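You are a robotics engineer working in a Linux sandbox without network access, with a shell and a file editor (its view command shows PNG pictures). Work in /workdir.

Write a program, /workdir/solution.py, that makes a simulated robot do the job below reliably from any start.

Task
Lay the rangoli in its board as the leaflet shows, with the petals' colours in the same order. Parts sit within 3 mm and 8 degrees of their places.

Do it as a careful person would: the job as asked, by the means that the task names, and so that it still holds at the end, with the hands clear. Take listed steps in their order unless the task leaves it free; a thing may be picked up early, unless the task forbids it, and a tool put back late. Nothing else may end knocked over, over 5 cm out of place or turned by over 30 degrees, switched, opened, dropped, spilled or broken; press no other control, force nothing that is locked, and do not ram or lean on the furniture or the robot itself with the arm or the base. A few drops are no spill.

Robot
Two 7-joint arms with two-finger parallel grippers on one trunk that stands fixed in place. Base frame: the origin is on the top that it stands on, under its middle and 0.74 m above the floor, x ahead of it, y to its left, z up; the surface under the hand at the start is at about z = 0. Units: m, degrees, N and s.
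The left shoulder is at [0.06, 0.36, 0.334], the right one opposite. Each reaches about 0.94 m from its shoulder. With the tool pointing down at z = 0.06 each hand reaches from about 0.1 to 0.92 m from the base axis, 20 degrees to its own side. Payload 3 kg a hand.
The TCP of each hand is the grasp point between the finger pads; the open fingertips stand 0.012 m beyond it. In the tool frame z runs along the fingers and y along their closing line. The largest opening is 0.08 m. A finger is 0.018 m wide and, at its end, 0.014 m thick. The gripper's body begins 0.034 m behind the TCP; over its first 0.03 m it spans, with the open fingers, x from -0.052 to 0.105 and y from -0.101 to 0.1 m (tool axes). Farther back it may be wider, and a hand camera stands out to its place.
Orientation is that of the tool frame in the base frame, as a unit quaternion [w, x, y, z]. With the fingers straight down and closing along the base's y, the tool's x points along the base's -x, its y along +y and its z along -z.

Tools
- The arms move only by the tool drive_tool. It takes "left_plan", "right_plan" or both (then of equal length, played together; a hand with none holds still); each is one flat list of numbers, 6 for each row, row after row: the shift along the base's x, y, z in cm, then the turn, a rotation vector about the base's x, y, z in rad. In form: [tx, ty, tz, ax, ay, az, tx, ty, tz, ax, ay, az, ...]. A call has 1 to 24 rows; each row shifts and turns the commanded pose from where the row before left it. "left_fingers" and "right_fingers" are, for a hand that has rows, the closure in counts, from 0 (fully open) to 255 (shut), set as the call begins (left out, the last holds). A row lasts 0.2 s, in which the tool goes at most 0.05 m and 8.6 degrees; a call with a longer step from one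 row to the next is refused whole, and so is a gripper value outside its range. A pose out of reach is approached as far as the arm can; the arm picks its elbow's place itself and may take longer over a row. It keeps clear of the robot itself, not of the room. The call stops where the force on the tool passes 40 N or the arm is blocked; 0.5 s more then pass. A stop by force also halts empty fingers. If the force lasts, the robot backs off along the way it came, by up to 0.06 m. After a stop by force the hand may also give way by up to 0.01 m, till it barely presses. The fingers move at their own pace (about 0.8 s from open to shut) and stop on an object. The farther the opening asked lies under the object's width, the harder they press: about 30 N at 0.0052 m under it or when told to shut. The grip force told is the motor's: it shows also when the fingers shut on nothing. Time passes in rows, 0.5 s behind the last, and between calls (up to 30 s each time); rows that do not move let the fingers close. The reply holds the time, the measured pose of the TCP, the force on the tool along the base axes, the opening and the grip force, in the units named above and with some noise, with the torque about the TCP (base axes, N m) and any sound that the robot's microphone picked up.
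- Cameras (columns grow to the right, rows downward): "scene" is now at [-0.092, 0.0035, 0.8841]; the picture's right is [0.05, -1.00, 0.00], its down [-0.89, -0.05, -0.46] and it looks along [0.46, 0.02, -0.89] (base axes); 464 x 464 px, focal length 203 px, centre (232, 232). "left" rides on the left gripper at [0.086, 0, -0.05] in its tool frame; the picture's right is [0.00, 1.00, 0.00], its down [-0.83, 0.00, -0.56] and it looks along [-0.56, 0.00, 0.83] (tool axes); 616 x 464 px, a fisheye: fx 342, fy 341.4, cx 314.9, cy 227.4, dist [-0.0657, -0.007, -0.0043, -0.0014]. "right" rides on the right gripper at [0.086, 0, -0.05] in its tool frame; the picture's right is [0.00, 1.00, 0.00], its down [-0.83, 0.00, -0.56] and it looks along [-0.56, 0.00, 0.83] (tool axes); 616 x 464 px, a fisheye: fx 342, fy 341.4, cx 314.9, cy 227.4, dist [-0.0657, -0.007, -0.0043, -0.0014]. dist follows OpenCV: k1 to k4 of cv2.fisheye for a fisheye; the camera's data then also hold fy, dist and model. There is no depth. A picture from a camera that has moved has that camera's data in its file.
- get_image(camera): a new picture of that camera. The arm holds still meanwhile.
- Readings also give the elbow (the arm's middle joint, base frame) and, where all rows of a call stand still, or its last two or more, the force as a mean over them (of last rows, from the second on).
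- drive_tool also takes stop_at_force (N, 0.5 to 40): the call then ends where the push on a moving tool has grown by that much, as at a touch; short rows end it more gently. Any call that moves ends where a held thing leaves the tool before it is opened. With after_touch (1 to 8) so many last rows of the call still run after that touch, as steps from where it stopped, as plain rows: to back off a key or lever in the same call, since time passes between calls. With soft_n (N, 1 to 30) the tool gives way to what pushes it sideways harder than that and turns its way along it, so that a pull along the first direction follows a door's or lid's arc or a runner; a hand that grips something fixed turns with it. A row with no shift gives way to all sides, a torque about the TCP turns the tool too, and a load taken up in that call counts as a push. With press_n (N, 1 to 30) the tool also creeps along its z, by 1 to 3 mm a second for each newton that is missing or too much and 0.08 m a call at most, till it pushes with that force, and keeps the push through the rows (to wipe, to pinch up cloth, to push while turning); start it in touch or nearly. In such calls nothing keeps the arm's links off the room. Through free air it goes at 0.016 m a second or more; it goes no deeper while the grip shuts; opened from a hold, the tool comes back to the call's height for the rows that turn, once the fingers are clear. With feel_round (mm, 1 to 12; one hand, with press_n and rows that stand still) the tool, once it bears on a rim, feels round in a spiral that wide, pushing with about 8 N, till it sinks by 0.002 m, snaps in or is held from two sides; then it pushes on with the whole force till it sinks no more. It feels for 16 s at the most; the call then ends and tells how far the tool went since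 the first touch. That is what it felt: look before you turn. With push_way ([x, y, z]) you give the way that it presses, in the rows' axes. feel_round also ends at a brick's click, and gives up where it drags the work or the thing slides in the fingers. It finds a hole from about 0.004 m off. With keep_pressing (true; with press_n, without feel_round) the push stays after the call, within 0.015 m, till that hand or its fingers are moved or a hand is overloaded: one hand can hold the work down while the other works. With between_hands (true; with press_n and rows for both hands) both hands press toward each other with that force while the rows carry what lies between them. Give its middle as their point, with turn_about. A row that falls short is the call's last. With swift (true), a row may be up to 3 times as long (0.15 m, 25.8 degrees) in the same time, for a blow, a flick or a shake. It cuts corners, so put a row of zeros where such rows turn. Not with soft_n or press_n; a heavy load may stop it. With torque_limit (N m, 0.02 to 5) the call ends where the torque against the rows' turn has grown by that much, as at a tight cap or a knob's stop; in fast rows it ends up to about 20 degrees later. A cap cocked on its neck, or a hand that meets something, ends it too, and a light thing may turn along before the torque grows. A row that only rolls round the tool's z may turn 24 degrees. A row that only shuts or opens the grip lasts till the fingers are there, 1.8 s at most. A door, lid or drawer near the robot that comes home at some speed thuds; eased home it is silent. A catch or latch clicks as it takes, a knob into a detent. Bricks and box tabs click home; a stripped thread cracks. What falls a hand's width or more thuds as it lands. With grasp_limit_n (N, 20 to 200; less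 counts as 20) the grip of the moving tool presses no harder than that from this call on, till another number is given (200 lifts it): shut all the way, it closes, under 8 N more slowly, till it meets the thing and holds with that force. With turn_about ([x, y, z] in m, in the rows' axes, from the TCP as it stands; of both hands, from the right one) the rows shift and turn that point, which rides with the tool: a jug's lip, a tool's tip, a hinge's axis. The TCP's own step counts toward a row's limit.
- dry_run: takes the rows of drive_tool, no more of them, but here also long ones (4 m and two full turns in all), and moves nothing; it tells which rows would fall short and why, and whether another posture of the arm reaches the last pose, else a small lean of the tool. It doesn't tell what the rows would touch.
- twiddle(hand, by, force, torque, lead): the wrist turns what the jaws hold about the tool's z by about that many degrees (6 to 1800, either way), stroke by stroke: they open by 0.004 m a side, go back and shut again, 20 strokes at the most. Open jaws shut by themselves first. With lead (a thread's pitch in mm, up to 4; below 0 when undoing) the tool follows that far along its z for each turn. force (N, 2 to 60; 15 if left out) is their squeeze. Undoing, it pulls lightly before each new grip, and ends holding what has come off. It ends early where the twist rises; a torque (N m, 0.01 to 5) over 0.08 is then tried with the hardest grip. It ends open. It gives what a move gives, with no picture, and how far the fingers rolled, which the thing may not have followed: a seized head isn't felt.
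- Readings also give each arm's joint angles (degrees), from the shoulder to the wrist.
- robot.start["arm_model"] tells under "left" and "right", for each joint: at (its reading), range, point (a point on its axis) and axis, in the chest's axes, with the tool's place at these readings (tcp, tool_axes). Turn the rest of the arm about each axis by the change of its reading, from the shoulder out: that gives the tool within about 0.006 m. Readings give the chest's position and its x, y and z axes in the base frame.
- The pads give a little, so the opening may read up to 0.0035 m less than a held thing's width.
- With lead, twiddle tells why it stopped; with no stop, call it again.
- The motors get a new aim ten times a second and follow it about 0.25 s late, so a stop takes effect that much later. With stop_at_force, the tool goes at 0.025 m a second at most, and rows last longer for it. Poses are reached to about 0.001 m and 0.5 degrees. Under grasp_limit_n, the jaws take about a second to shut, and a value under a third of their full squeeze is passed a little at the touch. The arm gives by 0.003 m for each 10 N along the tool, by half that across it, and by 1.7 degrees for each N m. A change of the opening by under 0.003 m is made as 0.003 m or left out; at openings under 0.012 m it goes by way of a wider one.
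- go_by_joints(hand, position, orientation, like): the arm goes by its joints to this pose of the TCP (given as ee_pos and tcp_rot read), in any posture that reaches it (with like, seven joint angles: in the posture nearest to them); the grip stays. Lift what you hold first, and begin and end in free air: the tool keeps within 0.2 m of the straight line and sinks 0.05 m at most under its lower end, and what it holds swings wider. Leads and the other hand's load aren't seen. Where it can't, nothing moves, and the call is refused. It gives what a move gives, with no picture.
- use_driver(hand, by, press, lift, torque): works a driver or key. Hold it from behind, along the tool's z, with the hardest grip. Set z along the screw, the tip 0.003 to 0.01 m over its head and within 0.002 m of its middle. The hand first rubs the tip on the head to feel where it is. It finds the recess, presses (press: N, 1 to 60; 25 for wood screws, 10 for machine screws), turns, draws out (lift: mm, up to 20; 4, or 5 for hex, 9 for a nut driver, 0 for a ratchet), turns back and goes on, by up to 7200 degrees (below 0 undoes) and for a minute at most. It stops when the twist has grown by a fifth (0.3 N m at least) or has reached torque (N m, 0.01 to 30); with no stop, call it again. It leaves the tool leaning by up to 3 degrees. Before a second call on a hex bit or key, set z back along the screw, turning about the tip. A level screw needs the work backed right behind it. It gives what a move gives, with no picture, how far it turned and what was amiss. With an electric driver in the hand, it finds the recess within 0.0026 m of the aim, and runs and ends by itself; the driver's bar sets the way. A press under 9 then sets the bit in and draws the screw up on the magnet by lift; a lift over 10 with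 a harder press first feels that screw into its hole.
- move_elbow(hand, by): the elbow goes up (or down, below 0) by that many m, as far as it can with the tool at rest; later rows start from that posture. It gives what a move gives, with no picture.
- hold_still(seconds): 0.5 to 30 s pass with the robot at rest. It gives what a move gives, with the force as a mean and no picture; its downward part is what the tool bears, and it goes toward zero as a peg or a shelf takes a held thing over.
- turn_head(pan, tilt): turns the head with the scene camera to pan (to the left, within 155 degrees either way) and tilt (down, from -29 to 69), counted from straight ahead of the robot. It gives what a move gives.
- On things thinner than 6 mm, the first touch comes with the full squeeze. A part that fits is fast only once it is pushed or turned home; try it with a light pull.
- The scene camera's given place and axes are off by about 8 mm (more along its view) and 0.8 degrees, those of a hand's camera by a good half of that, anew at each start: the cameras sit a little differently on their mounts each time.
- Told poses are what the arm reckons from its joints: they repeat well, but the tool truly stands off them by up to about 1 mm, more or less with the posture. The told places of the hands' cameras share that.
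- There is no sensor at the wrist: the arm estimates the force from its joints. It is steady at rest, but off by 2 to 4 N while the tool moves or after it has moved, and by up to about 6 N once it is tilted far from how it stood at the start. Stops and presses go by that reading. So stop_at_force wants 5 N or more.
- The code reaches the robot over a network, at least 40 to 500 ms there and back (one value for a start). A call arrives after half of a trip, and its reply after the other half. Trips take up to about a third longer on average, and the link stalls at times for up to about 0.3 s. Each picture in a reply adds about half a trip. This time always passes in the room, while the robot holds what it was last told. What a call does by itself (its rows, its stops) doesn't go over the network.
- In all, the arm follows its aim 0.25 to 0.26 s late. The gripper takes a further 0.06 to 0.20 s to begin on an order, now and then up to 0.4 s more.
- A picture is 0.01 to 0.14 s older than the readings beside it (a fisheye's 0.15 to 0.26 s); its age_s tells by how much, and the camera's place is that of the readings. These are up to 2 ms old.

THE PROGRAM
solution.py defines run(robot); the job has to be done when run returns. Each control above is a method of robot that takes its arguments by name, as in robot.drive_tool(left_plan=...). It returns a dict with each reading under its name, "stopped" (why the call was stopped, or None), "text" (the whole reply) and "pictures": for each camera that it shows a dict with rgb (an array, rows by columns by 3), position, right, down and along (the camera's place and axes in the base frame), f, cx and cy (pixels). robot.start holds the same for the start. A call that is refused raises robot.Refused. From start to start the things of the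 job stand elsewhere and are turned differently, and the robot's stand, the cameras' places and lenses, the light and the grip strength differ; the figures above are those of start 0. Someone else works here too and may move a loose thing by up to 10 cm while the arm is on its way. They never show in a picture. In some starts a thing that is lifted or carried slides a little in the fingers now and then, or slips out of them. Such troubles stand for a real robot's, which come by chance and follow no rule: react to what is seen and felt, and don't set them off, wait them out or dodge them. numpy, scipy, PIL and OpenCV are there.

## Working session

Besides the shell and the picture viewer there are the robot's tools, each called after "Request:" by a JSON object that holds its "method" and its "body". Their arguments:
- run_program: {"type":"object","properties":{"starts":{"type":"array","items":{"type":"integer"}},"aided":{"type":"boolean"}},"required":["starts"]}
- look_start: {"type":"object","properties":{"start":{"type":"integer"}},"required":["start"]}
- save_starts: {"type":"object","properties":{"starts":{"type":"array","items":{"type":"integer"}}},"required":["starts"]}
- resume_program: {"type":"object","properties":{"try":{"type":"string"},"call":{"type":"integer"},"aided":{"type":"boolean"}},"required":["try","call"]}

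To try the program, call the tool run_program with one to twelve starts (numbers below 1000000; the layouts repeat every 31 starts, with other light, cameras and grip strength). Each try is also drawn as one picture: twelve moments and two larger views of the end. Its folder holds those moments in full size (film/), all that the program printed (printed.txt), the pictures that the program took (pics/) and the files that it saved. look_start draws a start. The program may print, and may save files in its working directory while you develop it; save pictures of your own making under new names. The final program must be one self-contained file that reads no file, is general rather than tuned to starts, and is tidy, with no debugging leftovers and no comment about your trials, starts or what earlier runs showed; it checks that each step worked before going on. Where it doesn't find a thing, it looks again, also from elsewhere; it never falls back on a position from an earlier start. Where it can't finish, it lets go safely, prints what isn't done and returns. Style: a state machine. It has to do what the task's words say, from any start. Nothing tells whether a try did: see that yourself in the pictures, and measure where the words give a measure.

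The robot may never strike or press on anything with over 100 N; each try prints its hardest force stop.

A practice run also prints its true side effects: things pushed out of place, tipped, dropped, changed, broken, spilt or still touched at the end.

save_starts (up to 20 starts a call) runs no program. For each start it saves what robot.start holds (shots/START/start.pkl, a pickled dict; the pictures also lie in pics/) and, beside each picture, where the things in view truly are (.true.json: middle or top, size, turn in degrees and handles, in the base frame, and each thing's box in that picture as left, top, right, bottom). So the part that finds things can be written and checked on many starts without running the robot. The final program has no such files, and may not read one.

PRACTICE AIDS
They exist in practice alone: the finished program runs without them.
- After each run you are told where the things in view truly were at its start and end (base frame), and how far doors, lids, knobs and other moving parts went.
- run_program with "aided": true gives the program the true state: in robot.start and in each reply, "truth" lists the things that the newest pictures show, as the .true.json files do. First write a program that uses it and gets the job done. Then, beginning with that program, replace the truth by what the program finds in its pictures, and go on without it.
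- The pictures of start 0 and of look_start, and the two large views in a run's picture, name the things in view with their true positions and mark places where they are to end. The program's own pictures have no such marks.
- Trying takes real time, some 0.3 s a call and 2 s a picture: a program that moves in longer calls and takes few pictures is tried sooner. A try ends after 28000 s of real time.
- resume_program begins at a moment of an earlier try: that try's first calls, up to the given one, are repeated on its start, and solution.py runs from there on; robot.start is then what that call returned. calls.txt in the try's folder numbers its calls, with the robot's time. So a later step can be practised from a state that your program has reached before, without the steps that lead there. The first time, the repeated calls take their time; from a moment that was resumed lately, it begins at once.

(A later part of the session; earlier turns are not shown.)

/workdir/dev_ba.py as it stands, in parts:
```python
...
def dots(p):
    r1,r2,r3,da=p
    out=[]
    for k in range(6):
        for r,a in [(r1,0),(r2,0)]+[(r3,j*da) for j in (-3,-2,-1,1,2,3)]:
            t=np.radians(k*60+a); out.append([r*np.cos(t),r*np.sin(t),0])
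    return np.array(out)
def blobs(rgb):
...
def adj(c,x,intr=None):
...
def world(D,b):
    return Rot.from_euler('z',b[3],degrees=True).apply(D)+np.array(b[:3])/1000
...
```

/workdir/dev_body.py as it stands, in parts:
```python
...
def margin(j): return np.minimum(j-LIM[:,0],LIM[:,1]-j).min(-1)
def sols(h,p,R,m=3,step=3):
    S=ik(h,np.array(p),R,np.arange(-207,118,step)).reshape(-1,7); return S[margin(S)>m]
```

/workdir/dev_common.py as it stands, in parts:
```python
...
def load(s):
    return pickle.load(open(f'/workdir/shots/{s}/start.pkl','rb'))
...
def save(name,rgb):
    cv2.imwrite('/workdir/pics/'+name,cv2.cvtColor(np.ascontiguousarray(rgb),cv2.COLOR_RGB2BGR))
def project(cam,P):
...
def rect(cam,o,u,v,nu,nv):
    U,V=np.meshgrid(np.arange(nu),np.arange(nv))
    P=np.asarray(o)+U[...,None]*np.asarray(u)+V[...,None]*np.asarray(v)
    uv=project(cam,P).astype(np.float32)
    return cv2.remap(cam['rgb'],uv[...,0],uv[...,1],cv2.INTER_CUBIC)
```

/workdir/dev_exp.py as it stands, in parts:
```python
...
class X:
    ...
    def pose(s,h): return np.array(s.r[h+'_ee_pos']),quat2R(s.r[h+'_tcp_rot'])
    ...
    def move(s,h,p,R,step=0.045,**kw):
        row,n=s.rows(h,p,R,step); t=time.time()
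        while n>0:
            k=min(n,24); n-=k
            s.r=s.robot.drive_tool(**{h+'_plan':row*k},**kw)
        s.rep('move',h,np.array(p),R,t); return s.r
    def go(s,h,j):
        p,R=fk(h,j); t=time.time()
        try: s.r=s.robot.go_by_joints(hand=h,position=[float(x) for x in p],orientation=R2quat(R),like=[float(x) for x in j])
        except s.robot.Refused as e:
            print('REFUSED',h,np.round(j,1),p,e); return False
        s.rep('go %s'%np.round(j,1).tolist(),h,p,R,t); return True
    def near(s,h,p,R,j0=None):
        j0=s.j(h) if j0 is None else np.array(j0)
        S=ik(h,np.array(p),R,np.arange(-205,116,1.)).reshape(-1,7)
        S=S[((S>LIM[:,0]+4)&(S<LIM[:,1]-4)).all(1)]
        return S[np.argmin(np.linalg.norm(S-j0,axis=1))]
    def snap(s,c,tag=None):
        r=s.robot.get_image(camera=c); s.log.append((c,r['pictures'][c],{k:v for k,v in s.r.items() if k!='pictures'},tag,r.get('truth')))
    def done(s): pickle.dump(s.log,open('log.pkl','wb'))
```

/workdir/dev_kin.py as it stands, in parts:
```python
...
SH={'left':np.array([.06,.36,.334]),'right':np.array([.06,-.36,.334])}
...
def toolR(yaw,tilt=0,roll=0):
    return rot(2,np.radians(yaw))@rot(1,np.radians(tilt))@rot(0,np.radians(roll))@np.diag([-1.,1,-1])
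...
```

```bash
cd /workdir; cat > solution.py <<'E'
import sys,re; sys.path.insert(0,'/workdir')
from dev_exp import *
from dev_body import *
def run(robot):
    x=X(robot); out=[]
    x.go('left',x.near('left',[0.3,0.75,0.35],toolR(55),[-55,0,0,120,0,60,0]))
    h='right'
    def probe(tag,c,az,z,R,r0,step=0.004,n=21,via=None):
        u=np.array([np.cos(np.radians(az)),np.sin(np.radians(az)),0]); p=np.array([c[0],c[1],z])+u*r0
        p0,R0=x.pose(h); rv=Rot.from_matrix(R@R0.T).as_rotvec()
        rows=[0,0,0,*rv]+list((p-p0)*100)+[0,0,0]+(list(-u*step*100)+[0,0,0])*n
        t=time.time(); d=robot.dry_run(**{h+'_plan':[float(v) for v in rows]})['text']
        m=re.search(r'\(row (\d+): ([^;]*)',d)
        k=int(m.group(1)) if m else None
        print(tag,'az',az,'z',z,'last ok r',None if k is None else round(r0-(k-3)*step,3),k,m.group(2) if m else d,'%.1fs'%(time.time()-t))
        if k and k>2: out.append((h,tag,np.array([c[0],c[1],z])+u*(r0-(k-3)*step),R,u,m.group(2),x.j(h)))
    S=SH['right']
    for az in (-75,-50,-25,0,25,50,75,95):
        a=np.radians(az); p=S*[1,1,0]+[.25*np.cos(a),.25*np.sin(a),0.09]
        if az==95: p=S*[1,1,0]+[.05,.2,0.09]
        yaw=az+180 if az<90 else 260
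        Q=sols(h,p,toolR(yaw),m=5,step=1); Q=Q[(np.abs(Q[:,1])<50)&(np.abs(Q[:,4])>120)&(Q[:,4]<0)&(Q[:,1]>0)]
        j=Q[(np.minimum(margin(Q),12)-0.05*np.abs(Q[:,2])).argmax()]
        if not x.go(h,j): continue
        probe('own180',S,az,.02,toolR(az+180),.22)
        probe('own180t25',S,az,.02,toolR(az+180,-25),.20)
        probe('own90',S,az,.02,toolR(az+90),.27)
        probe('own135',S,az,.02,toolR(az+135),.25)
    x.move(h,[.3,-.15,.15],toolR(200))
    x.go(h,x.near(h,[0.35,-0.1,0.25],toolR(0),[40,0,0,140,0,45,40]))
    for az in (-40,0,40,70):
        probe('pole0',(0,0),az,.02,toolR(az+180 if az>=0 else az-180+360,0) if False else toolR(az),.25,.006)
        probe('pole90',(0,0),az,.02,toolR(az+90),.25,.006)
    x.go(h,x.near(h,[0.3,0.0,0.2],toolR(150),[60,0,0,140,0,45,-90]))
    for az in (-40,0,40,70):
        probe('pole180',(0,0),az,.02,toolR(az+180),.19,.006)
        probe('pole180t25',(0,0),az,.02,toolR(az+180,-25),.19,.006)
    for az in (-90,-70,-45,-20,0):
        probe('other180',SH['left'],az,.02,toolR(az+180),.22,.006)
        probe('other180t25',SH['left'],az,.02,toolR(az+180,-25),.22,.006)
        probe('other90',SH['left'],az,.02,toolR(az+90),.29,.006)
    pickle.dump(out,open('probe.pkl','wb'))
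E
```

```text
(no output)
```

Request:
{"method": "run_program", "body": {"starts": [0], "aided": true}}

```text
start 0: the program ran to its end; ended at 53 s after 75 calls; force stops 0; side effects: none; picture: runs/007_start0/film.png
truly, at the start (base frame, m): rangoli board middle [0.365, -0.065, 0.012], turned -95.0 degrees; small yellow petal middle [0.438, -0.357, 0.01], turned -117.0 degrees; small green petal middle [0.156, -0.155, 0.01], turned -101.0 degrees; small yellow petal middle [0.432, -0.264, 0.01], turned 160.0 degrees; small green petal middle [0.337, -0.263, 0.01], turned 175.0 degrees; small yellow petal middle [0.617, -0.347, 0.01], turned -23.0 degrees; small green petal middle [0.36, -0.323, 0.01], turned 167.0 degrees; large pink petal middle [0.198, 0.229, 0.01], turned -11.0 degrees; large orange petal middle [0.602, 0.323, 0.01], turned -125.0 degrees; large blue petal middle [0.337, 0.205, 0.01], turned -101.0 degrees; large pink petal middle [0.29, 0.356, 0.01], turned 23.0 degrees; large orange petal middle [0.487, 0.345, 0.01], turned -119.0 degrees; large blue petal middle [0.465, 0.236, 0.01], turned -86.0 degrees; lamp dish middle [0.344, -0.405, 0.01], turned -164.0 degrees; tea light middle [0.511, -0.306, 0.017], turned -152.0 degrees; leaflet middle [0.659, 0.032, 0.133], turned -89.0 degrees
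truly, at the end (base frame, m): rangoli board middle [0.365, -0.065, 0.012], turned -95.0 degrees; small yellow petal middle [0.438, -0.357, 0.01], turned -117.0 degrees; small green petal middle [0.156, -0.155, 0.01], turned -101.0 degrees; small yellow petal middle [0.432, -0.264, 0.01], turned 160.0 degrees; small green petal middle [0.337, -0.263, 0.01], turned 175.0 degrees; small yellow petal middle [0.617, -0.347, 0.01], turned -23.0 degrees; small green petal middle [0.36, -0.323, 0.01], turned 167.0 degrees; large pink petal middle [0.198, 0.229, 0.01], turned -11.0 degrees; large orange petal middle [0.602, 0.323, 0.01], turned -125.0 degrees; large blue petal middle [0.337, 0.205, 0.01], turned -101.0 degrees; large pink petal middle [0.29, 0.356, 0.01], turned 23.0 degrees; large orange petal middle [0.487, 0.345, 0.01], turned -119.0 degrees; large blue petal middle [0.465, 0.236, 0.01], turned -86.0 degrees; lamp dish middle [0.344, -0.405, 0.01], turned -164.0 degrees; tea light middle [0.511, -0.306, 0.017], turned -152.0 degrees; leaflet middle [0.659, 0.032, 0.133], turned -89.0 degrees
st ok r 0.142 21 the arm would meet the robot's body 0.4s
pole90 az 0 z 0.02 last ok r 0.136 22 the arm would meet the robot's body 0.7s
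pole0 az 40 z 0.02 last ok r 0.142 21 the arm would meet the robot's body 0.6s
pole90 az 40 z 0.02 last ok r 0.136 22 the arm would meet the robot's body 0.7s
pole0 az 70 z 0.02 last ok r 0.256 2 the arm would meet the robot's body 0.7s
pole90 az 70 z 0.02 last ok r 0.256 2 the arm would meet the robot's body 1.0s
go [60.9, -7.2, -4.7, 149.0, -0.9, 38.2, -93.0] right [ 0.3 -0.   0.2] err [-0.2  0.2  0. ] [ 0.   0.1 -0. ] None [60.3, -7.1, -4.1, 148.9, -0.7, 38.2, -93.2] 45.0 2.3 w 0.0799 0.1 [1.4, -0.5, -0.9]
pole180 az -40 z 0.02 last ok r 0.088 20 the arm would meet the robot's body 0.7s
pole180t25 az -40 z 0.02 last ok r None None every row is in reach 0.3s
pole180 az 0 z 0.02 last ok r 0.088 20 the arm would meet the robot's body 0.5s
pole180t25 az 0 z 0.02 last ok r None None every row is in reach 0.2s
pole180 az 40 z 0.02 last ok r 0.088 20 the arm would meet the robot's body 0.6s
pole180t25 az 40 z 0.02 last ok r None None every row is in reach 0.2s
pole180 az 70 z 0.02 last ok r 0.196 2 the arm would meet the robot's body 0.7s
pole180t25 az 70 z 0.02 last ok r 0.196 2 the arm would meet the other arm 0.7s
other180 az -90 z 0.02 last ok r 0.154 14 the arm would meet the robot's body 0.6s
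other180t25 az -90 z 0.02 last ok r 0.226 2 the arm would meet the robot's body 0.6s
other90 az -90 z 0.02 last ok r 0.296 2 the arm would meet the robot's body 0.8s
other180 az -70 z 0.02 last ok r 0.154 14 the arm would meet the robot's body 0.5s
other180t25 az -70 z 0.02 last ok r 0.13 18 the arm would meet the robot's body 0.5s
other90 az -70 z 0.02 last ok r 0.206 17 the arm would meet the robot's body 0.7s
other180 az -45 z 0.02 last ok r 0.16 13 the arm would meet the other arm 0.5s
other180t25 az -45 z 0.02 last ok r 0.13 18 the arm would meet the robot's body 0.7s
other90 az -45 z 0.02 last ok r 0.206 17 the arm would meet the robot's body 0.7s
other180 az -20 z 0.02 last ok r 0.16 13 the arm would meet the other arm 0.5s
other180t25 az -20 z 0.02 last ok r 0.13 18 the arm would meet the other arm 0.5s
other90 az -20 z 0.02 last ok r 0.206 17 the arm would meet the robot's body 0.6s
other180 az 0 z 0.02 last ok r 0.154 14 the arm would meet the robot's body 0.5s
other180t25 az 0 z 0.02 last ok r 0.13 18 the arm would meet the robot's body 0.6s
other90 az 0 z 0.02 last ok r 0.206 17 the arm would meet the robot's body 0.6s
```

```bash
cd /workdir; sed -e 's/ w 0.0.*//' $(ls -d runs/* | tail -1)/printed.txt | cut -c1-200
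```

```text
go [-56.7, -16.2, -1.6, 133.6, -0.5, 62.6, -3.0] left [0.3  0.75 0.35] err [-0.7  0.3 -0.1] [ 0.1 -0.2  0. ] None [-54.7, -16.3, -3.6, 133.7, -1.0, 62.4, -2.7] 3.2 1.9
go [-33.9, 12.6, -49.3, 153.3, -152.0, -20.6, -34.0] right [ 0.125 -0.601  0.09 ] err [-0.5  0.6  0.1] [ 0.2  0.  -0.2] None [-34.4, 12.6, -48.9, 153.3, -152.3, -20.7, -33.6] 7.9 2.64
own180 az -75 z 0.02 last ok r 0.144 22 the arm would meet the robot's body 0.5s
own180t25 az -75 z 0.02 last ok r 0.208 1 joint 5, 6 at its end (1 is at the shoulder) 0.3s
own90 az -75 z 0.02 last ok r 0.194 22 the arm would meet the robot's body 0.5s
own135 az -75 z 0.02 last ok r None None every row is in reach 0.2s
go [-8.9, 12.6, -49.3, 153.3, -152.0, -20.6, -34.0] right [ 0.221 -0.552  0.09 ] err [ 0.4 -0.1  0. ] [-0.1  0.3 -0.1] None [-8.4, 12.8, -49.4, 153.1, -152.4, -20.7, -33.1] 10.9 1.11
own180 az -50 z 0.02 last ok r 0.148 21 the arm would meet the robot's body 0.4s
own180t25 az -50 z 0.02 last ok r 0.208 1 joint 5, 6 at its end (1 is at the shoulder) 0.3s
own90 az -50 z 0.02 last ok r 0.198 21 the arm would meet the robot's body 0.4s
own135 az -50 z 0.02 last ok r None None every row is in reach 0.2s
go [16.1, 12.6, -49.3, 153.3, -152.0, -20.6, -34.0] right [ 0.287 -0.466  0.09 ] err [ 0.  -0.1 -0.4] [0.  0.1 0. ] None [16.1, 12.8, -49.5, 153.3, -151.5, -20.7, -34.7] 14.1 1.04
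own180 az -25 z 0.02 last ok r 0.148 21 the arm would meet the robot's body 0.4s
own180t25 az -25 z 0.02 last ok r 0.208 1 joint 5, 6 at its end (1 is at the shoulder) 0.3s
own90 az -25 z 0.02 last ok r 0.202 20 the arm would meet the robot's body 0.4s
own135 az -25 z 0.02 last ok r None None every row is in reach 0.2s
go [41.1, 12.6, -49.3, 153.3, -152.0, -20.6, -34.0] right [ 0.31 -0.36  0.09] err [-0.2  0.1 -0.2] [-0.2  0.2 -0.1] None [40.5, 12.6, -48.3, 153.1, -153.2, -20.7, -32.3] 17.2 0.99
own180 az 0 z 0.02 last ok r 0.152 20 the arm would meet the robot's body 0.3s
own180t25 az 0 z 0.02 last ok r 0.208 1 joint 5, 6 at its end (1 is at the shoulder) 0.3s
own90 az 0 z 0.02 last ok r 0.206 19 the arm would meet the robot's body 0.5s
own135 az 0 z 0.02 last ok r None None every row is in reach 0.3s
go [66.1, 12.6, -49.3, 153.3, -152.0, -20.6, -34.0] right [ 0.287 -0.254  0.09 ] err [ 0.   0.4 -0. ] [-0.1  0.1 -0. ] None [66.2, 12.7, -49.1, 153.2, -152.5, -20.7, -33.2] 20.3 0.98
own180 az 25 z 0.02 last ok r 0.156 19 the arm would meet the robot's body 0.5s
own180t25 az 25 z 0.02 last ok r 0.208 1 joint 5, 6 at its end (1 is at the shoulder) 0.3s
own90 az 25 z 0.02 last ok r 0.206 19 the arm would meet the robot's body 0.4s
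own135 az 25 z 0.02 last ok r None None every row is in reach 0.2s
go [91.1, 12.6, -49.3, 153.3, -152.0, -20.6, -34.0] right [ 0.221 -0.168  0.09 ] err [0.2 0.7 0.2] [ 0.2 -0.2  0.1] None [90.7, 12.4, -48.7, 153.3, -152.6, -20.4, -33.3] 23.4 0.95
own180 az 50 z 0.02 last ok r 0.156 19 the arm would meet the robot's body 0.3s
own180t25 az 50 z 0.02 last ok r 0.208 1 joint 5, 6 at its end (1 is at the shoulder) 0.3s
own90 az 50 z 0.02 last ok r 0.21 18 the arm would meet the robot's body 0.5s
own135 az 50 z 0.02 last ok r None None every row is in reach 0.3s
go [116.1, 12.6, -49.3, 153.3, -152.0, -20.6, -34.0] right [ 0.125 -0.119  0.09 ] err [-0.1  0.3 -0.7] [-0.  -0.3  0. ] None [115.3, 12.5, -47.8, 153.1, -153.4, -20.3, -32.1] 26.6 1.01
own180 az 75 z 0.02 last ok r 0.156 19 the arm would meet the robot's body 0.4s
own180t25 az 75 z 0.02 last ok r 0.208 1 joint 5, 6 at its end (1 is at the shoulder) 0.3s
own90 az 75 z 0.02 last ok r 0.206 19 the arm would meet the robot's body 0.5s
own135 az 75 z 0.02 last ok r 0.17 23 the arm would meet the robot's body 0.3s
go [134.8, 8.7, -68.8, 161.4, -151.7, -17.4, -41.0] right [ 0.11 -0.16  0.09] err [-0.   0.3 -0.3] [ 0.3 -0.2  0. ] None [132.0, 7.8, -65.0, 161.1, -154.7, -16.8, -37.2] 29.5 0.92
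own180 az 95 z 0.02 last ok r 0.152 20 the arm would meet the robot's body 0.4s
own180t25 az 95 z 0.02 last ok r 0.208 1 joint 5, 6 at its end (1 is at the shoulder) 0.4s
own90 az 95 z 0.02 last ok r 0.274 2 the arm would meet the robot's body 0.6s
own135 az 95 z 0.02 last ok r 0.17 23 the arm would meet the robot's body 0.3s
move right [ 0.3  -0.15  0.15] err [-8.5 -1.  -2.8] [ 0.5 -0.   2.7] None [86.2, 11.1, -49.3, 140.8, -163.6, -32.7, 0.9] 33.4 1.49
go [39.6, -20.9, 2.4, 153.9, 1.2, 47.0, 41.0] right [ 0.35 -0.1   0.25] err [-0.5 -0.3  0.1] [ 0.  -0.   0.1] None [38.4, -21.0, 3.6, 154.0, 1.8, 47.0, 40.4] 38.2 2.57
pole0 az -40 z 0.02 last ok r 0.172 16 the arm would meet the robot's body 0.6s
pole90 az -40 z 0.02 last ok r 0.172 16 the arm would meet the robot's body 0.7s
pole0 az 0 z 0.02 last ok r 0.142 21 the arm would meet the robot's body 0.4s
pole90 az 0 z 0.02 last ok r 0.136 22 the arm would meet the robot's body 0.7s
pole0 az 40 z 0.02 last ok r 0.142 21 the arm would meet the robot's body 0.6s
pole90 az 40 z 0.02 last ok r 0.136 22 the arm would meet the robot's body 0.7s
pole0 az 70 z 0.02 last ok r 0.256 2 the arm would meet the robot's body 0.7s
pole90 az 70 z 0.02 last ok r 0.256 2 the arm would meet the robot's body 1.0s
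go [60.9, -7.2, -4.7, 149.0, -0.9, 38.2, -93.0] right [ 0.3 -0.   0.2] err [-0.2  0.2  0. ] [ 0.   0.1 -0. ] None [60.3, -7.1, -4.1, 148.9, -0.7, 38.2, -93.2] 45.0 2.3
pole180 az -40 z 0.02 last ok r 0.088 20 the arm would meet the robot's body 0.7s
pole180t25 az -40 z 0.02 last ok r None None every row is in reach 0.3s
pole180 az 0 z 0.02 last ok r 0.088 20 the arm would meet the robot's body 0.5s
pole180t25 az 0 z 0.02 last ok r None None every row is in reach 0.2s
pole180 az 40 z 0.02 last ok r 0.088 20 the arm would meet the robot's body 0.6s
pole180t25 az 40 z 0.02 last ok r None None every row is in reach 0.2s
pole180 az 70 z 0.02 last ok r 0.196 2 the arm would meet the robot's body 0.7s
pole180t25 az 70 z 0.02 last ok r 0.196 2 the arm would meet the other arm 0.7s
other180 az -90 z 0.02 last ok r 0.154 14 the arm would meet the robot's body 0.6s
other180t25 az -90 z 0.02 last ok r 0.226 2 the arm would meet the robot's body 0.6s
other90 az -90 z 0.02 last ok r 0.296 2 the arm would meet the robot's body 0.8s
other180 az -70 z 0.02 last ok r 0.154 14 the arm would meet the robot's body 0.5s
other180t25 az -70 z 0.02 last ok r 0.13 18 the arm would meet the robot's body 0.5s
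other90 az -70 z 0.02 last ok r 0.206 17 the arm would meet the robot's body 0.7s
other180 az -45 z 0.02 last ok r 0.16 13 the arm would meet the other arm 0.5s
other180t25 az -45 z 0.02 last ok r 0.13 18 the arm would meet the robot's body 0.7s
other90 az -45 z 0.02 last ok r 0.206 17 the arm would meet the robot's body 0.7s
other180 az -20 z 0.02 last ok r 0.16 13 the arm would meet the other arm 0.5s
other180t25 az -20 z 0.02 last ok r 0.13 18 the arm would meet the other arm 0.5s
other90 az -20 z 0.02 last ok r 0.206 17 the arm would meet the robot's body 0.6s
other180 az 0 z 0.02 last ok r 0.154 14 the arm would meet the robot's body 0.5s
other180t25 az 0 z 0.02 last ok r 0.13 18 the arm would meet the robot's body 0.6s
other90 az 0 z 0.02 last ok r 0.206 17 the arm would meet the robot's body 0.6s
```

```bash
cd /workdir; cat > solution.py <<'E'
import sys,re; sys.path.insert(0,'/workdir')
from dev_exp import *
from dev_body import *
def run(robot):
    x=X(robot); h='right'
    x.go('left',x.near('left',[0.3,0.75,0.35],toolR(55),[-55,0,0,120,0,60,0]))
    def at(p,yaw,tilt,tag):
        p=np.array(p); az=np.degrees(np.arctan2(p[1]+.36,p[0]-.06))
        x.move(h,p,toolR(yaw,tilt)); time.sleep(0.3); x.snap(h,tag)
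    B=np.array([0.365,-0.065,0])
    for yaw in (0,70,140,200): at(B+[0,0,.13],yaw,0,'board')
    at([.337,.205,.12],180,0,'large')
    for yaw in (200,150,90,30): at([.337,.205,.055],yaw,0,'large')
    at([.337+.05*np.cos(.5),.205+.05*np.sin(.5),.06],30,30,'large')
    at([.337,.205,.12],30,0,'large')
    at([.438,-.357,.12],0,0,'small')
    for yaw in (-70,0,70,140): at([.438,-.357,.055],yaw,0,'small')
    at([.438+.05,-.357,.06],0,30,'small')
    for yaw in (-70,30,120): at([.511,-.306,.06],yaw,0,'light')
    at([.511+.05,-.306,.07],0,30,'light')
    for yaw in (-40,50,130): at([.36,-.405,.055],yaw,0,'dish')
    at([.344+.05,-.405,.06],0,30,'dish')
    x.done()
E
```

```text
(no output)
```

Request:
{"method": "run_program", "body": {"starts": [0], "aided": true}}

```text
start 0: the program ran to its end; ended at 95 s after 51 calls; force stops 0; side effects: none; picture: runs/008_start0/film.png
truly, at the start (base frame, m): rangoli board middle [0.365, -0.065, 0.012], turned -95.0 degrees; small yellow petal middle [0.438, -0.357, 0.01], turned -117.0 degrees; small green petal middle [0.156, -0.155, 0.01], turned -101.0 degrees; small yellow petal middle [0.432, -0.264, 0.01], turned 160.0 degrees; small green petal middle [0.337, -0.263, 0.01], turned 175.0 degrees; small yellow petal middle [0.617, -0.347, 0.01], turned -23.0 degrees; small green petal middle [0.36, -0.323, 0.01], turned 167.0 degrees; large pink petal middle [0.198, 0.229, 0.01], turned -11.0 degrees; large orange petal middle [0.602, 0.323, 0.01], turned -125.0 degrees; large blue petal middle [0.337, 0.205, 0.01], turned -101.0 degrees; large pink petal middle [0.29, 0.356, 0.01], turned 23.0 degrees; large orange petal middle [0.487, 0.345, 0.01], turned -119.0 degrees; large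 blue petal middle [0.465, 0.236, 0.01], turned -86.0 degrees; lamp dish middle [0.344, -0.405, 0.01], turned -164.0 degrees; tea light middle [0.511, -0.306, 0.017], turned -152.0 degrees; leaflet middle [0.659, 0.032, 0.133], turned -89.0 degrees
truly, at the end (base frame, m): rangoli board middle [0.365, -0.065, 0.012], turned -95.0 degrees; small yellow petal middle [0.438, -0.357, 0.01], turned -117.0 degrees; small green petal middle [0.156, -0.155, 0.01], turned -101.0 degrees; small yellow petal middle [0.432, -0.264, 0.01], turned 160.0 degrees; small green petal middle [0.337, -0.263, 0.01], turned 175.0 degrees; small yellow petal middle [0.617, -0.347, 0.01], turned -23.0 degrees; small green petal middle [0.36, -0.323, 0.01], turned 167.0 degrees; large pink petal middle [0.198, 0.229, 0.01], turned -11.0 degrees; large orange petal middle [0.602, 0.323, 0.01], turned -125.0 degrees; large blue petal middle [0.337, 0.205, 0.01], turned -101.0 degrees; large pink petal middle [0.29, 0.356, 0.01], turned 23.0 degrees; large orange petal middle [0.487, 0.345, 0.01], turned -119.0 degrees; large blue petal middle [0.465, 0.236, 0.01], turned -86.0 degrees; lamp dish middle [0.3, -0.36, 0.01], turned -163.0 degrees; tea light middle [0.511, -0.306, 0.017], turned -152.0 degrees; notebook middle [0.66, -0.59, 0.007], turned -107.0 degrees
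   0.2] None [57.3, 60.4, 0.5, 62.3, 12.9, 84.6, 23.0] 33.2 1.07 w 0.0799 0.0 [0.6, -1.6, 1.0]
move right [0.337 0.205 0.12 ] err [-0.4 -0.2 -0.6] [-0.2 -0.2  0. ] None [70.8, 30.3, -7.2, 109.6, 5.2, 40.4, 30.6] 35.9 1.1 w 0.0799 0.1 [1.0, -0.5, -0.2]
move right [ 0.438 -0.357  0.12 ] err [ 1.2  0.6 -1.2] [0.1 0.3 0.1] None [33.9, -2.0, -34.0, 159.8, -2.8, 22.2, 2.4] 41.0 2.68 w 0.0799 0.0 [-0.7, -1.1, -0.4]
move right [ 0.438 -0.357  0.055] err [-0.7 -1.2 -0.2] [-0.1 -0.1 -0. ] None [39.3, 14.7, -30.6, 156.9, 36.1, 12.6, 44.2] 45.2 1.67 w 0.0799 0.0 [0.5, -0.1, -0.7]
move right [ 0.438 -0.357  0.055] err [0.6 0.2 0.5] [0.3 0.1 0.3] None [22.1, 12.5, -16.7, 157.9, 21.2, 10.8, -15.4] 48.6 1.59 w 0.0799 0.0 [0.7, -0.2, -1.8]
move right [ 0.438 -0.357  0.055] err [-0.9  0.2 -0.3] [-0.  -0.2 -0.5] None [5.6, 11.7, -3.9, 159.0, 4.8, 9.2, -72.5] 52.0 1.69 w 0.0799 0.0 [1.1, -1.2, -1.0]
move right [ 0.438 -0.357  0.055] err [ 0.1  0.2 -0.6] [0.1 0.1 0.2] None [-10.5, 12.0, 8.5, 158.6, -9.6, 9.7, -132.8] 55.4 1.53 w 0.0799 0.1 [0.8, -1.0, 0.2]
move right [ 0.488 -0.357  0.06 ] err [ 1.1 -0.3  0.2] [-0.1  0.1 -0.4] None [18.0, 25.9, -17.3, 127.8, 9.1, 58.0, -6.1] 60.7 2.68 w 0.0799 0.1 [-1.4, 0.5, 0.6]
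move right [ 0.511 -0.306  0.06 ] err [-0.1 -0.4 -0.2] [-0.2  0.1  0.4] None [37.2, 20.3, -25.7, 144.0, 26.3, 19.6, 57.5] 64.5 1.83 w 0.0799 0.0 [-0.7, -2.1, -0.6]
move right [ 0.511 -0.306  0.06 ] err [-0.5  0.  -0.2] [-0.2 -0.1  0. ] None [14.5, 17.8, -6.5, 145.2, 5.8, 17.1, -27.3] 68.7 2.09 w 0.0799 0.0 [-0.2, -0.7, -1.2]
move right [ 0.511 -0.306  0.06 ] err [0.3 0.1 0. ] [0.1 0.1 0.2] None [-5.2, 18.1, 10.2, 144.9, -10.2, 17.7, -106.0] 72.7 1.95 w 0.0799 0.1 [0.6, -1.2, -0.4]
move right [ 0.561 -0.306  0.07 ] err [-0.4  0.2 -0.7] [-0.2  0.1 -0.3] None [15.6, 33.1, -10.9, 111.6, 9.2, 66.3, -0.7] 77.6 2.48 w 0.0799 0.0 [-0.5, -0.9, 0.4]
move right [ 0.36  -0.405  0.055] err [-0.7 -0.2  0.3] [ 0.1 -0.1 -0.2] None [13.6, 5.9, -15.2, 170.7, 23.7, 3.8, 15.1] 80.8 1.71 w 0.0799 0.1 [1.2, -0.7, -1.3]
move right [ 0.36  -0.405  0.055] err [ 0.3 -0.5  0.4] [-0.2  0.3  0.1] None [-6.2, 5.3, -2.5, 171.3, -1.3, 3.6, -57.6] 84.8 1.87 w 0.0799 0.0 [0.1, -0.2, -0.9]
move right [ 0.36  -0.405  0.055] err [0.4 0.3 0.7] [-0.1  0.4  0.1] None [-27.4, 5.6, 13.5, 170.7, -18.5, 4.4, -125.7] 88.4 1.84 w 0.0799 0.0 [-0.7, -0.8, -1.1]
move right [ 0.394 -0.405  0.06 ] err [0.7 0.8 0.7] [0.1 0.  0.2] None [0.7, 14.7, -6.5, 146.1, -2.0, 49.2, -4.5] 93.5 2.62 w 0.0799 0.1 [-0.3, -0.9, 0.3]
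```

```bash
cd /workdir; cat > dev_shape.py <<'E'
from dev_ba import *
L=pickle.load(open('runs/008_start0/log.pkl','rb'))
C=[l[1] for l in L if l[3]=='board']
Bs=[blobs(c['rgb']) for c in C]
x=np.array([0.1,-.9,-1.9,.1,-.1,.25]); b=np.array([364.4,-66,18.7,-94.8]); D=dots([.102,.14,.144,5.7296])
M=[]
for c,B in zip(C,Bs):
    uv=project(adj(c,x),world(D,b)); d=np.linalg.norm(uv[:,None]-B[None],axis=2); j=d.argmin(1); ok=d.min(1)<3; M.append((np.where(ok)[0],B[j[ok]]))
def res(p):
    W=world(D,p[6:10]); return np.concatenate([(project(adj(c,p[:6]),W[i])-uv).ravel() for c,(i,uv) in zip(C,M)])
s=least_squares(res,np.r_[x,b],loss='soft_l1'); X=s.x[:6]; BP=s.x[6:]
V={k:[adj(l[1],X) for l in L if l[3]==k] for k in ('board','large','small','light','dish')}
if __name__=='__main__':
    print(s.x,np.std(s.fun))
    rows=[]; r=0.0002
    for k,c0,yaw,z,idx in (('large',(.337,.205),-101,.018,(1,2,3,5)),('small',(.438,-.357),-117,.018,(0,2,3,5)),('light',(.511,-.306),0,.016,(0,1,2,3)),('dish',(.344,-.405),0,.019,(0,1,2,3))):
        a=np.radians(yaw); u=np.array([np.cos(a),np.sin(a),0]); v=np.array([np.sin(a),-np.cos(a),0])
        rows.append(np.hstack([rect(V[k][i],np.array([*c0,z])-u*r*225-v*r*160,u*r,v*r,450,320) for i in idx]))
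        for im in rows[-1:]:
            im[160,:]=255; im[:,225::450]=255
    save('c2.png',np.vstack(rows))
E
python3 dev_shape.py
```

```text
[-20.751  15.122 -21.657   0.008   7.613 -11.25  364.682 -65.777  44.297 -80.936] 0.2207599093944137
```

View /workdir/pics/c2.png

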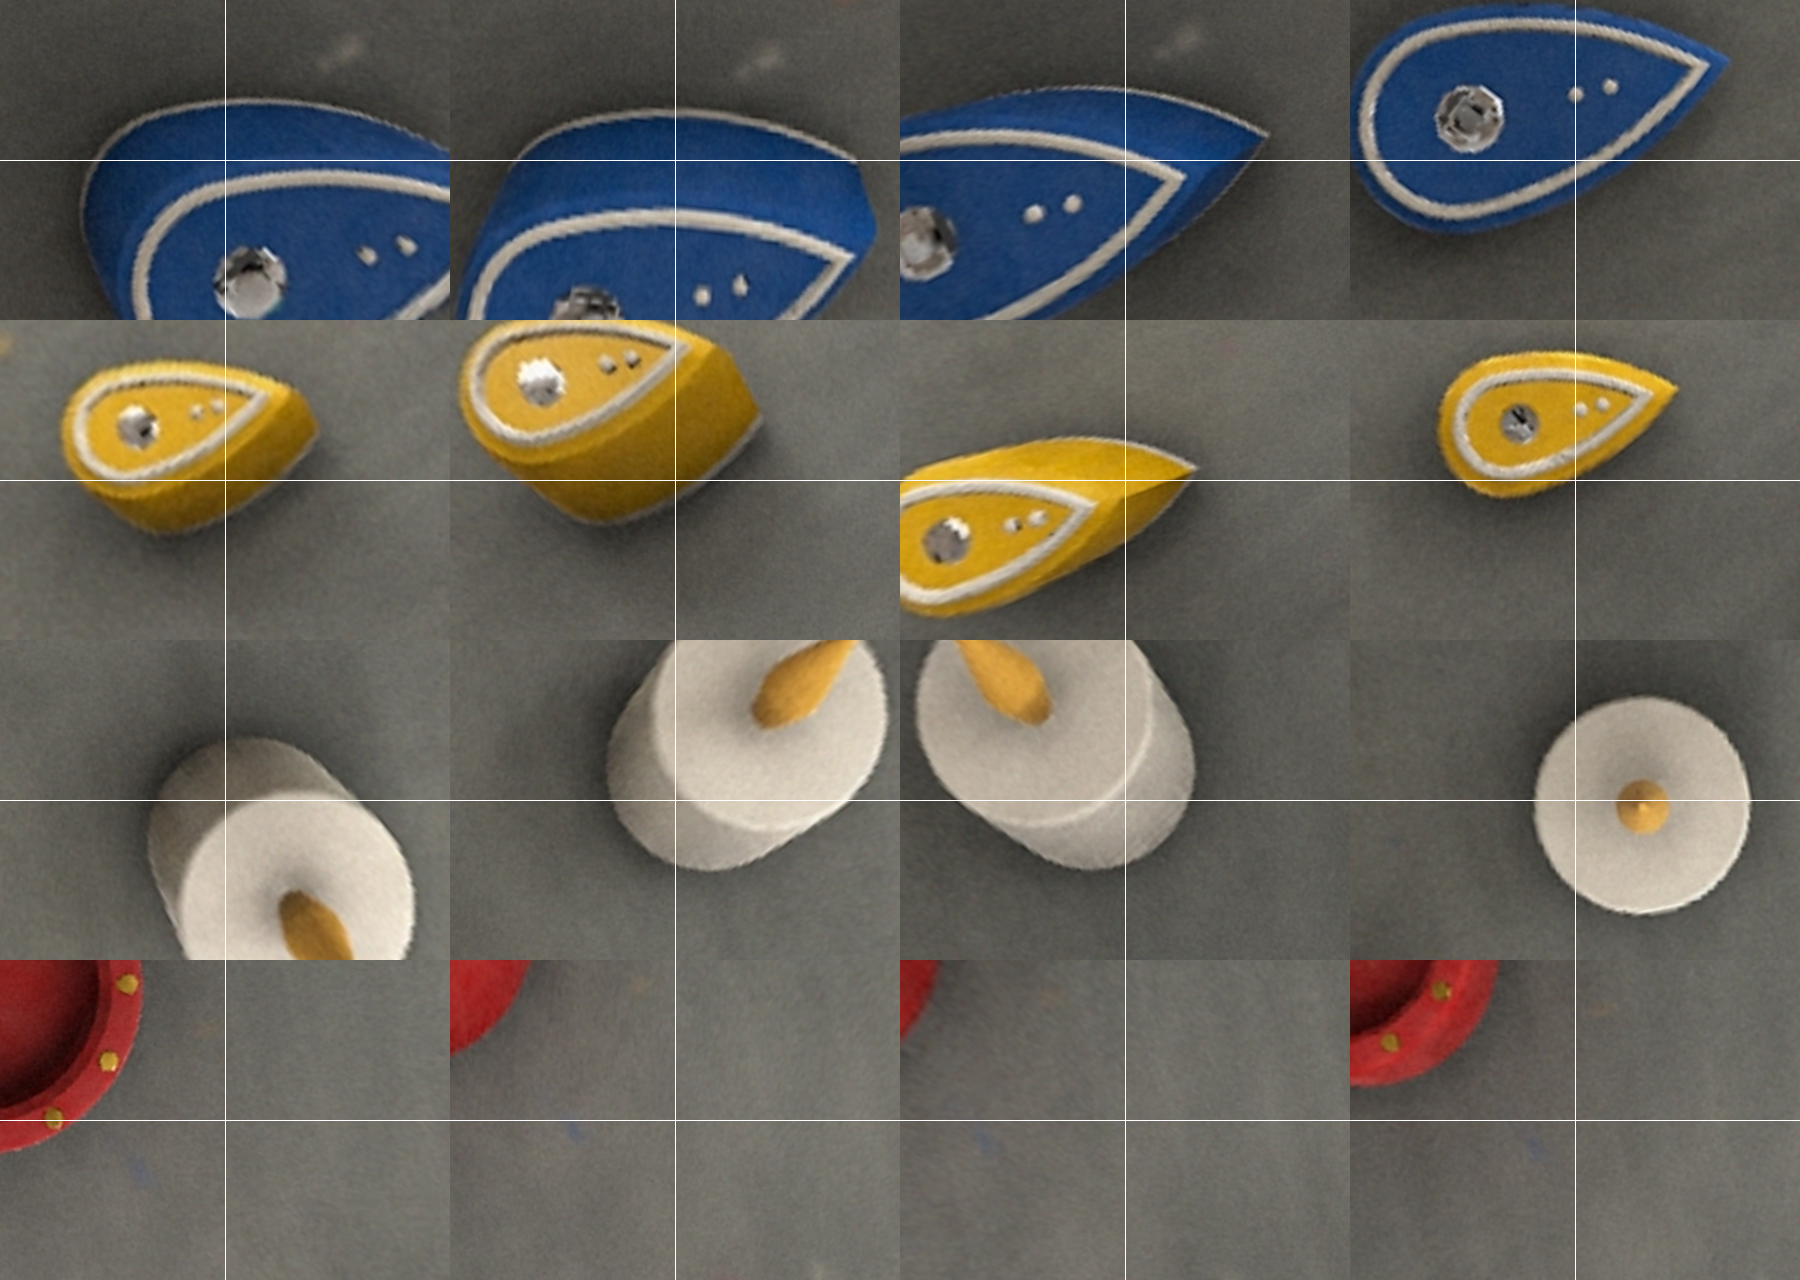

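```bash
cd /workdir; sed -i 's/^s=least_squares(res,np.r_\[x,b\].*/X=np.array([0.156,-0.944,-1.794,0.092,-0.108,0.264]); s=least_squares(lambda q:res(np.r_[X,q]),b); BP=s.x/; s/(.344,-.405),0,.019/(.300,-.360),0,.019/' dev_shape.py; python3 dev_shape.py
```

```text
[364.448 -65.712  18.726 -94.822] 0.2677960002164992
```

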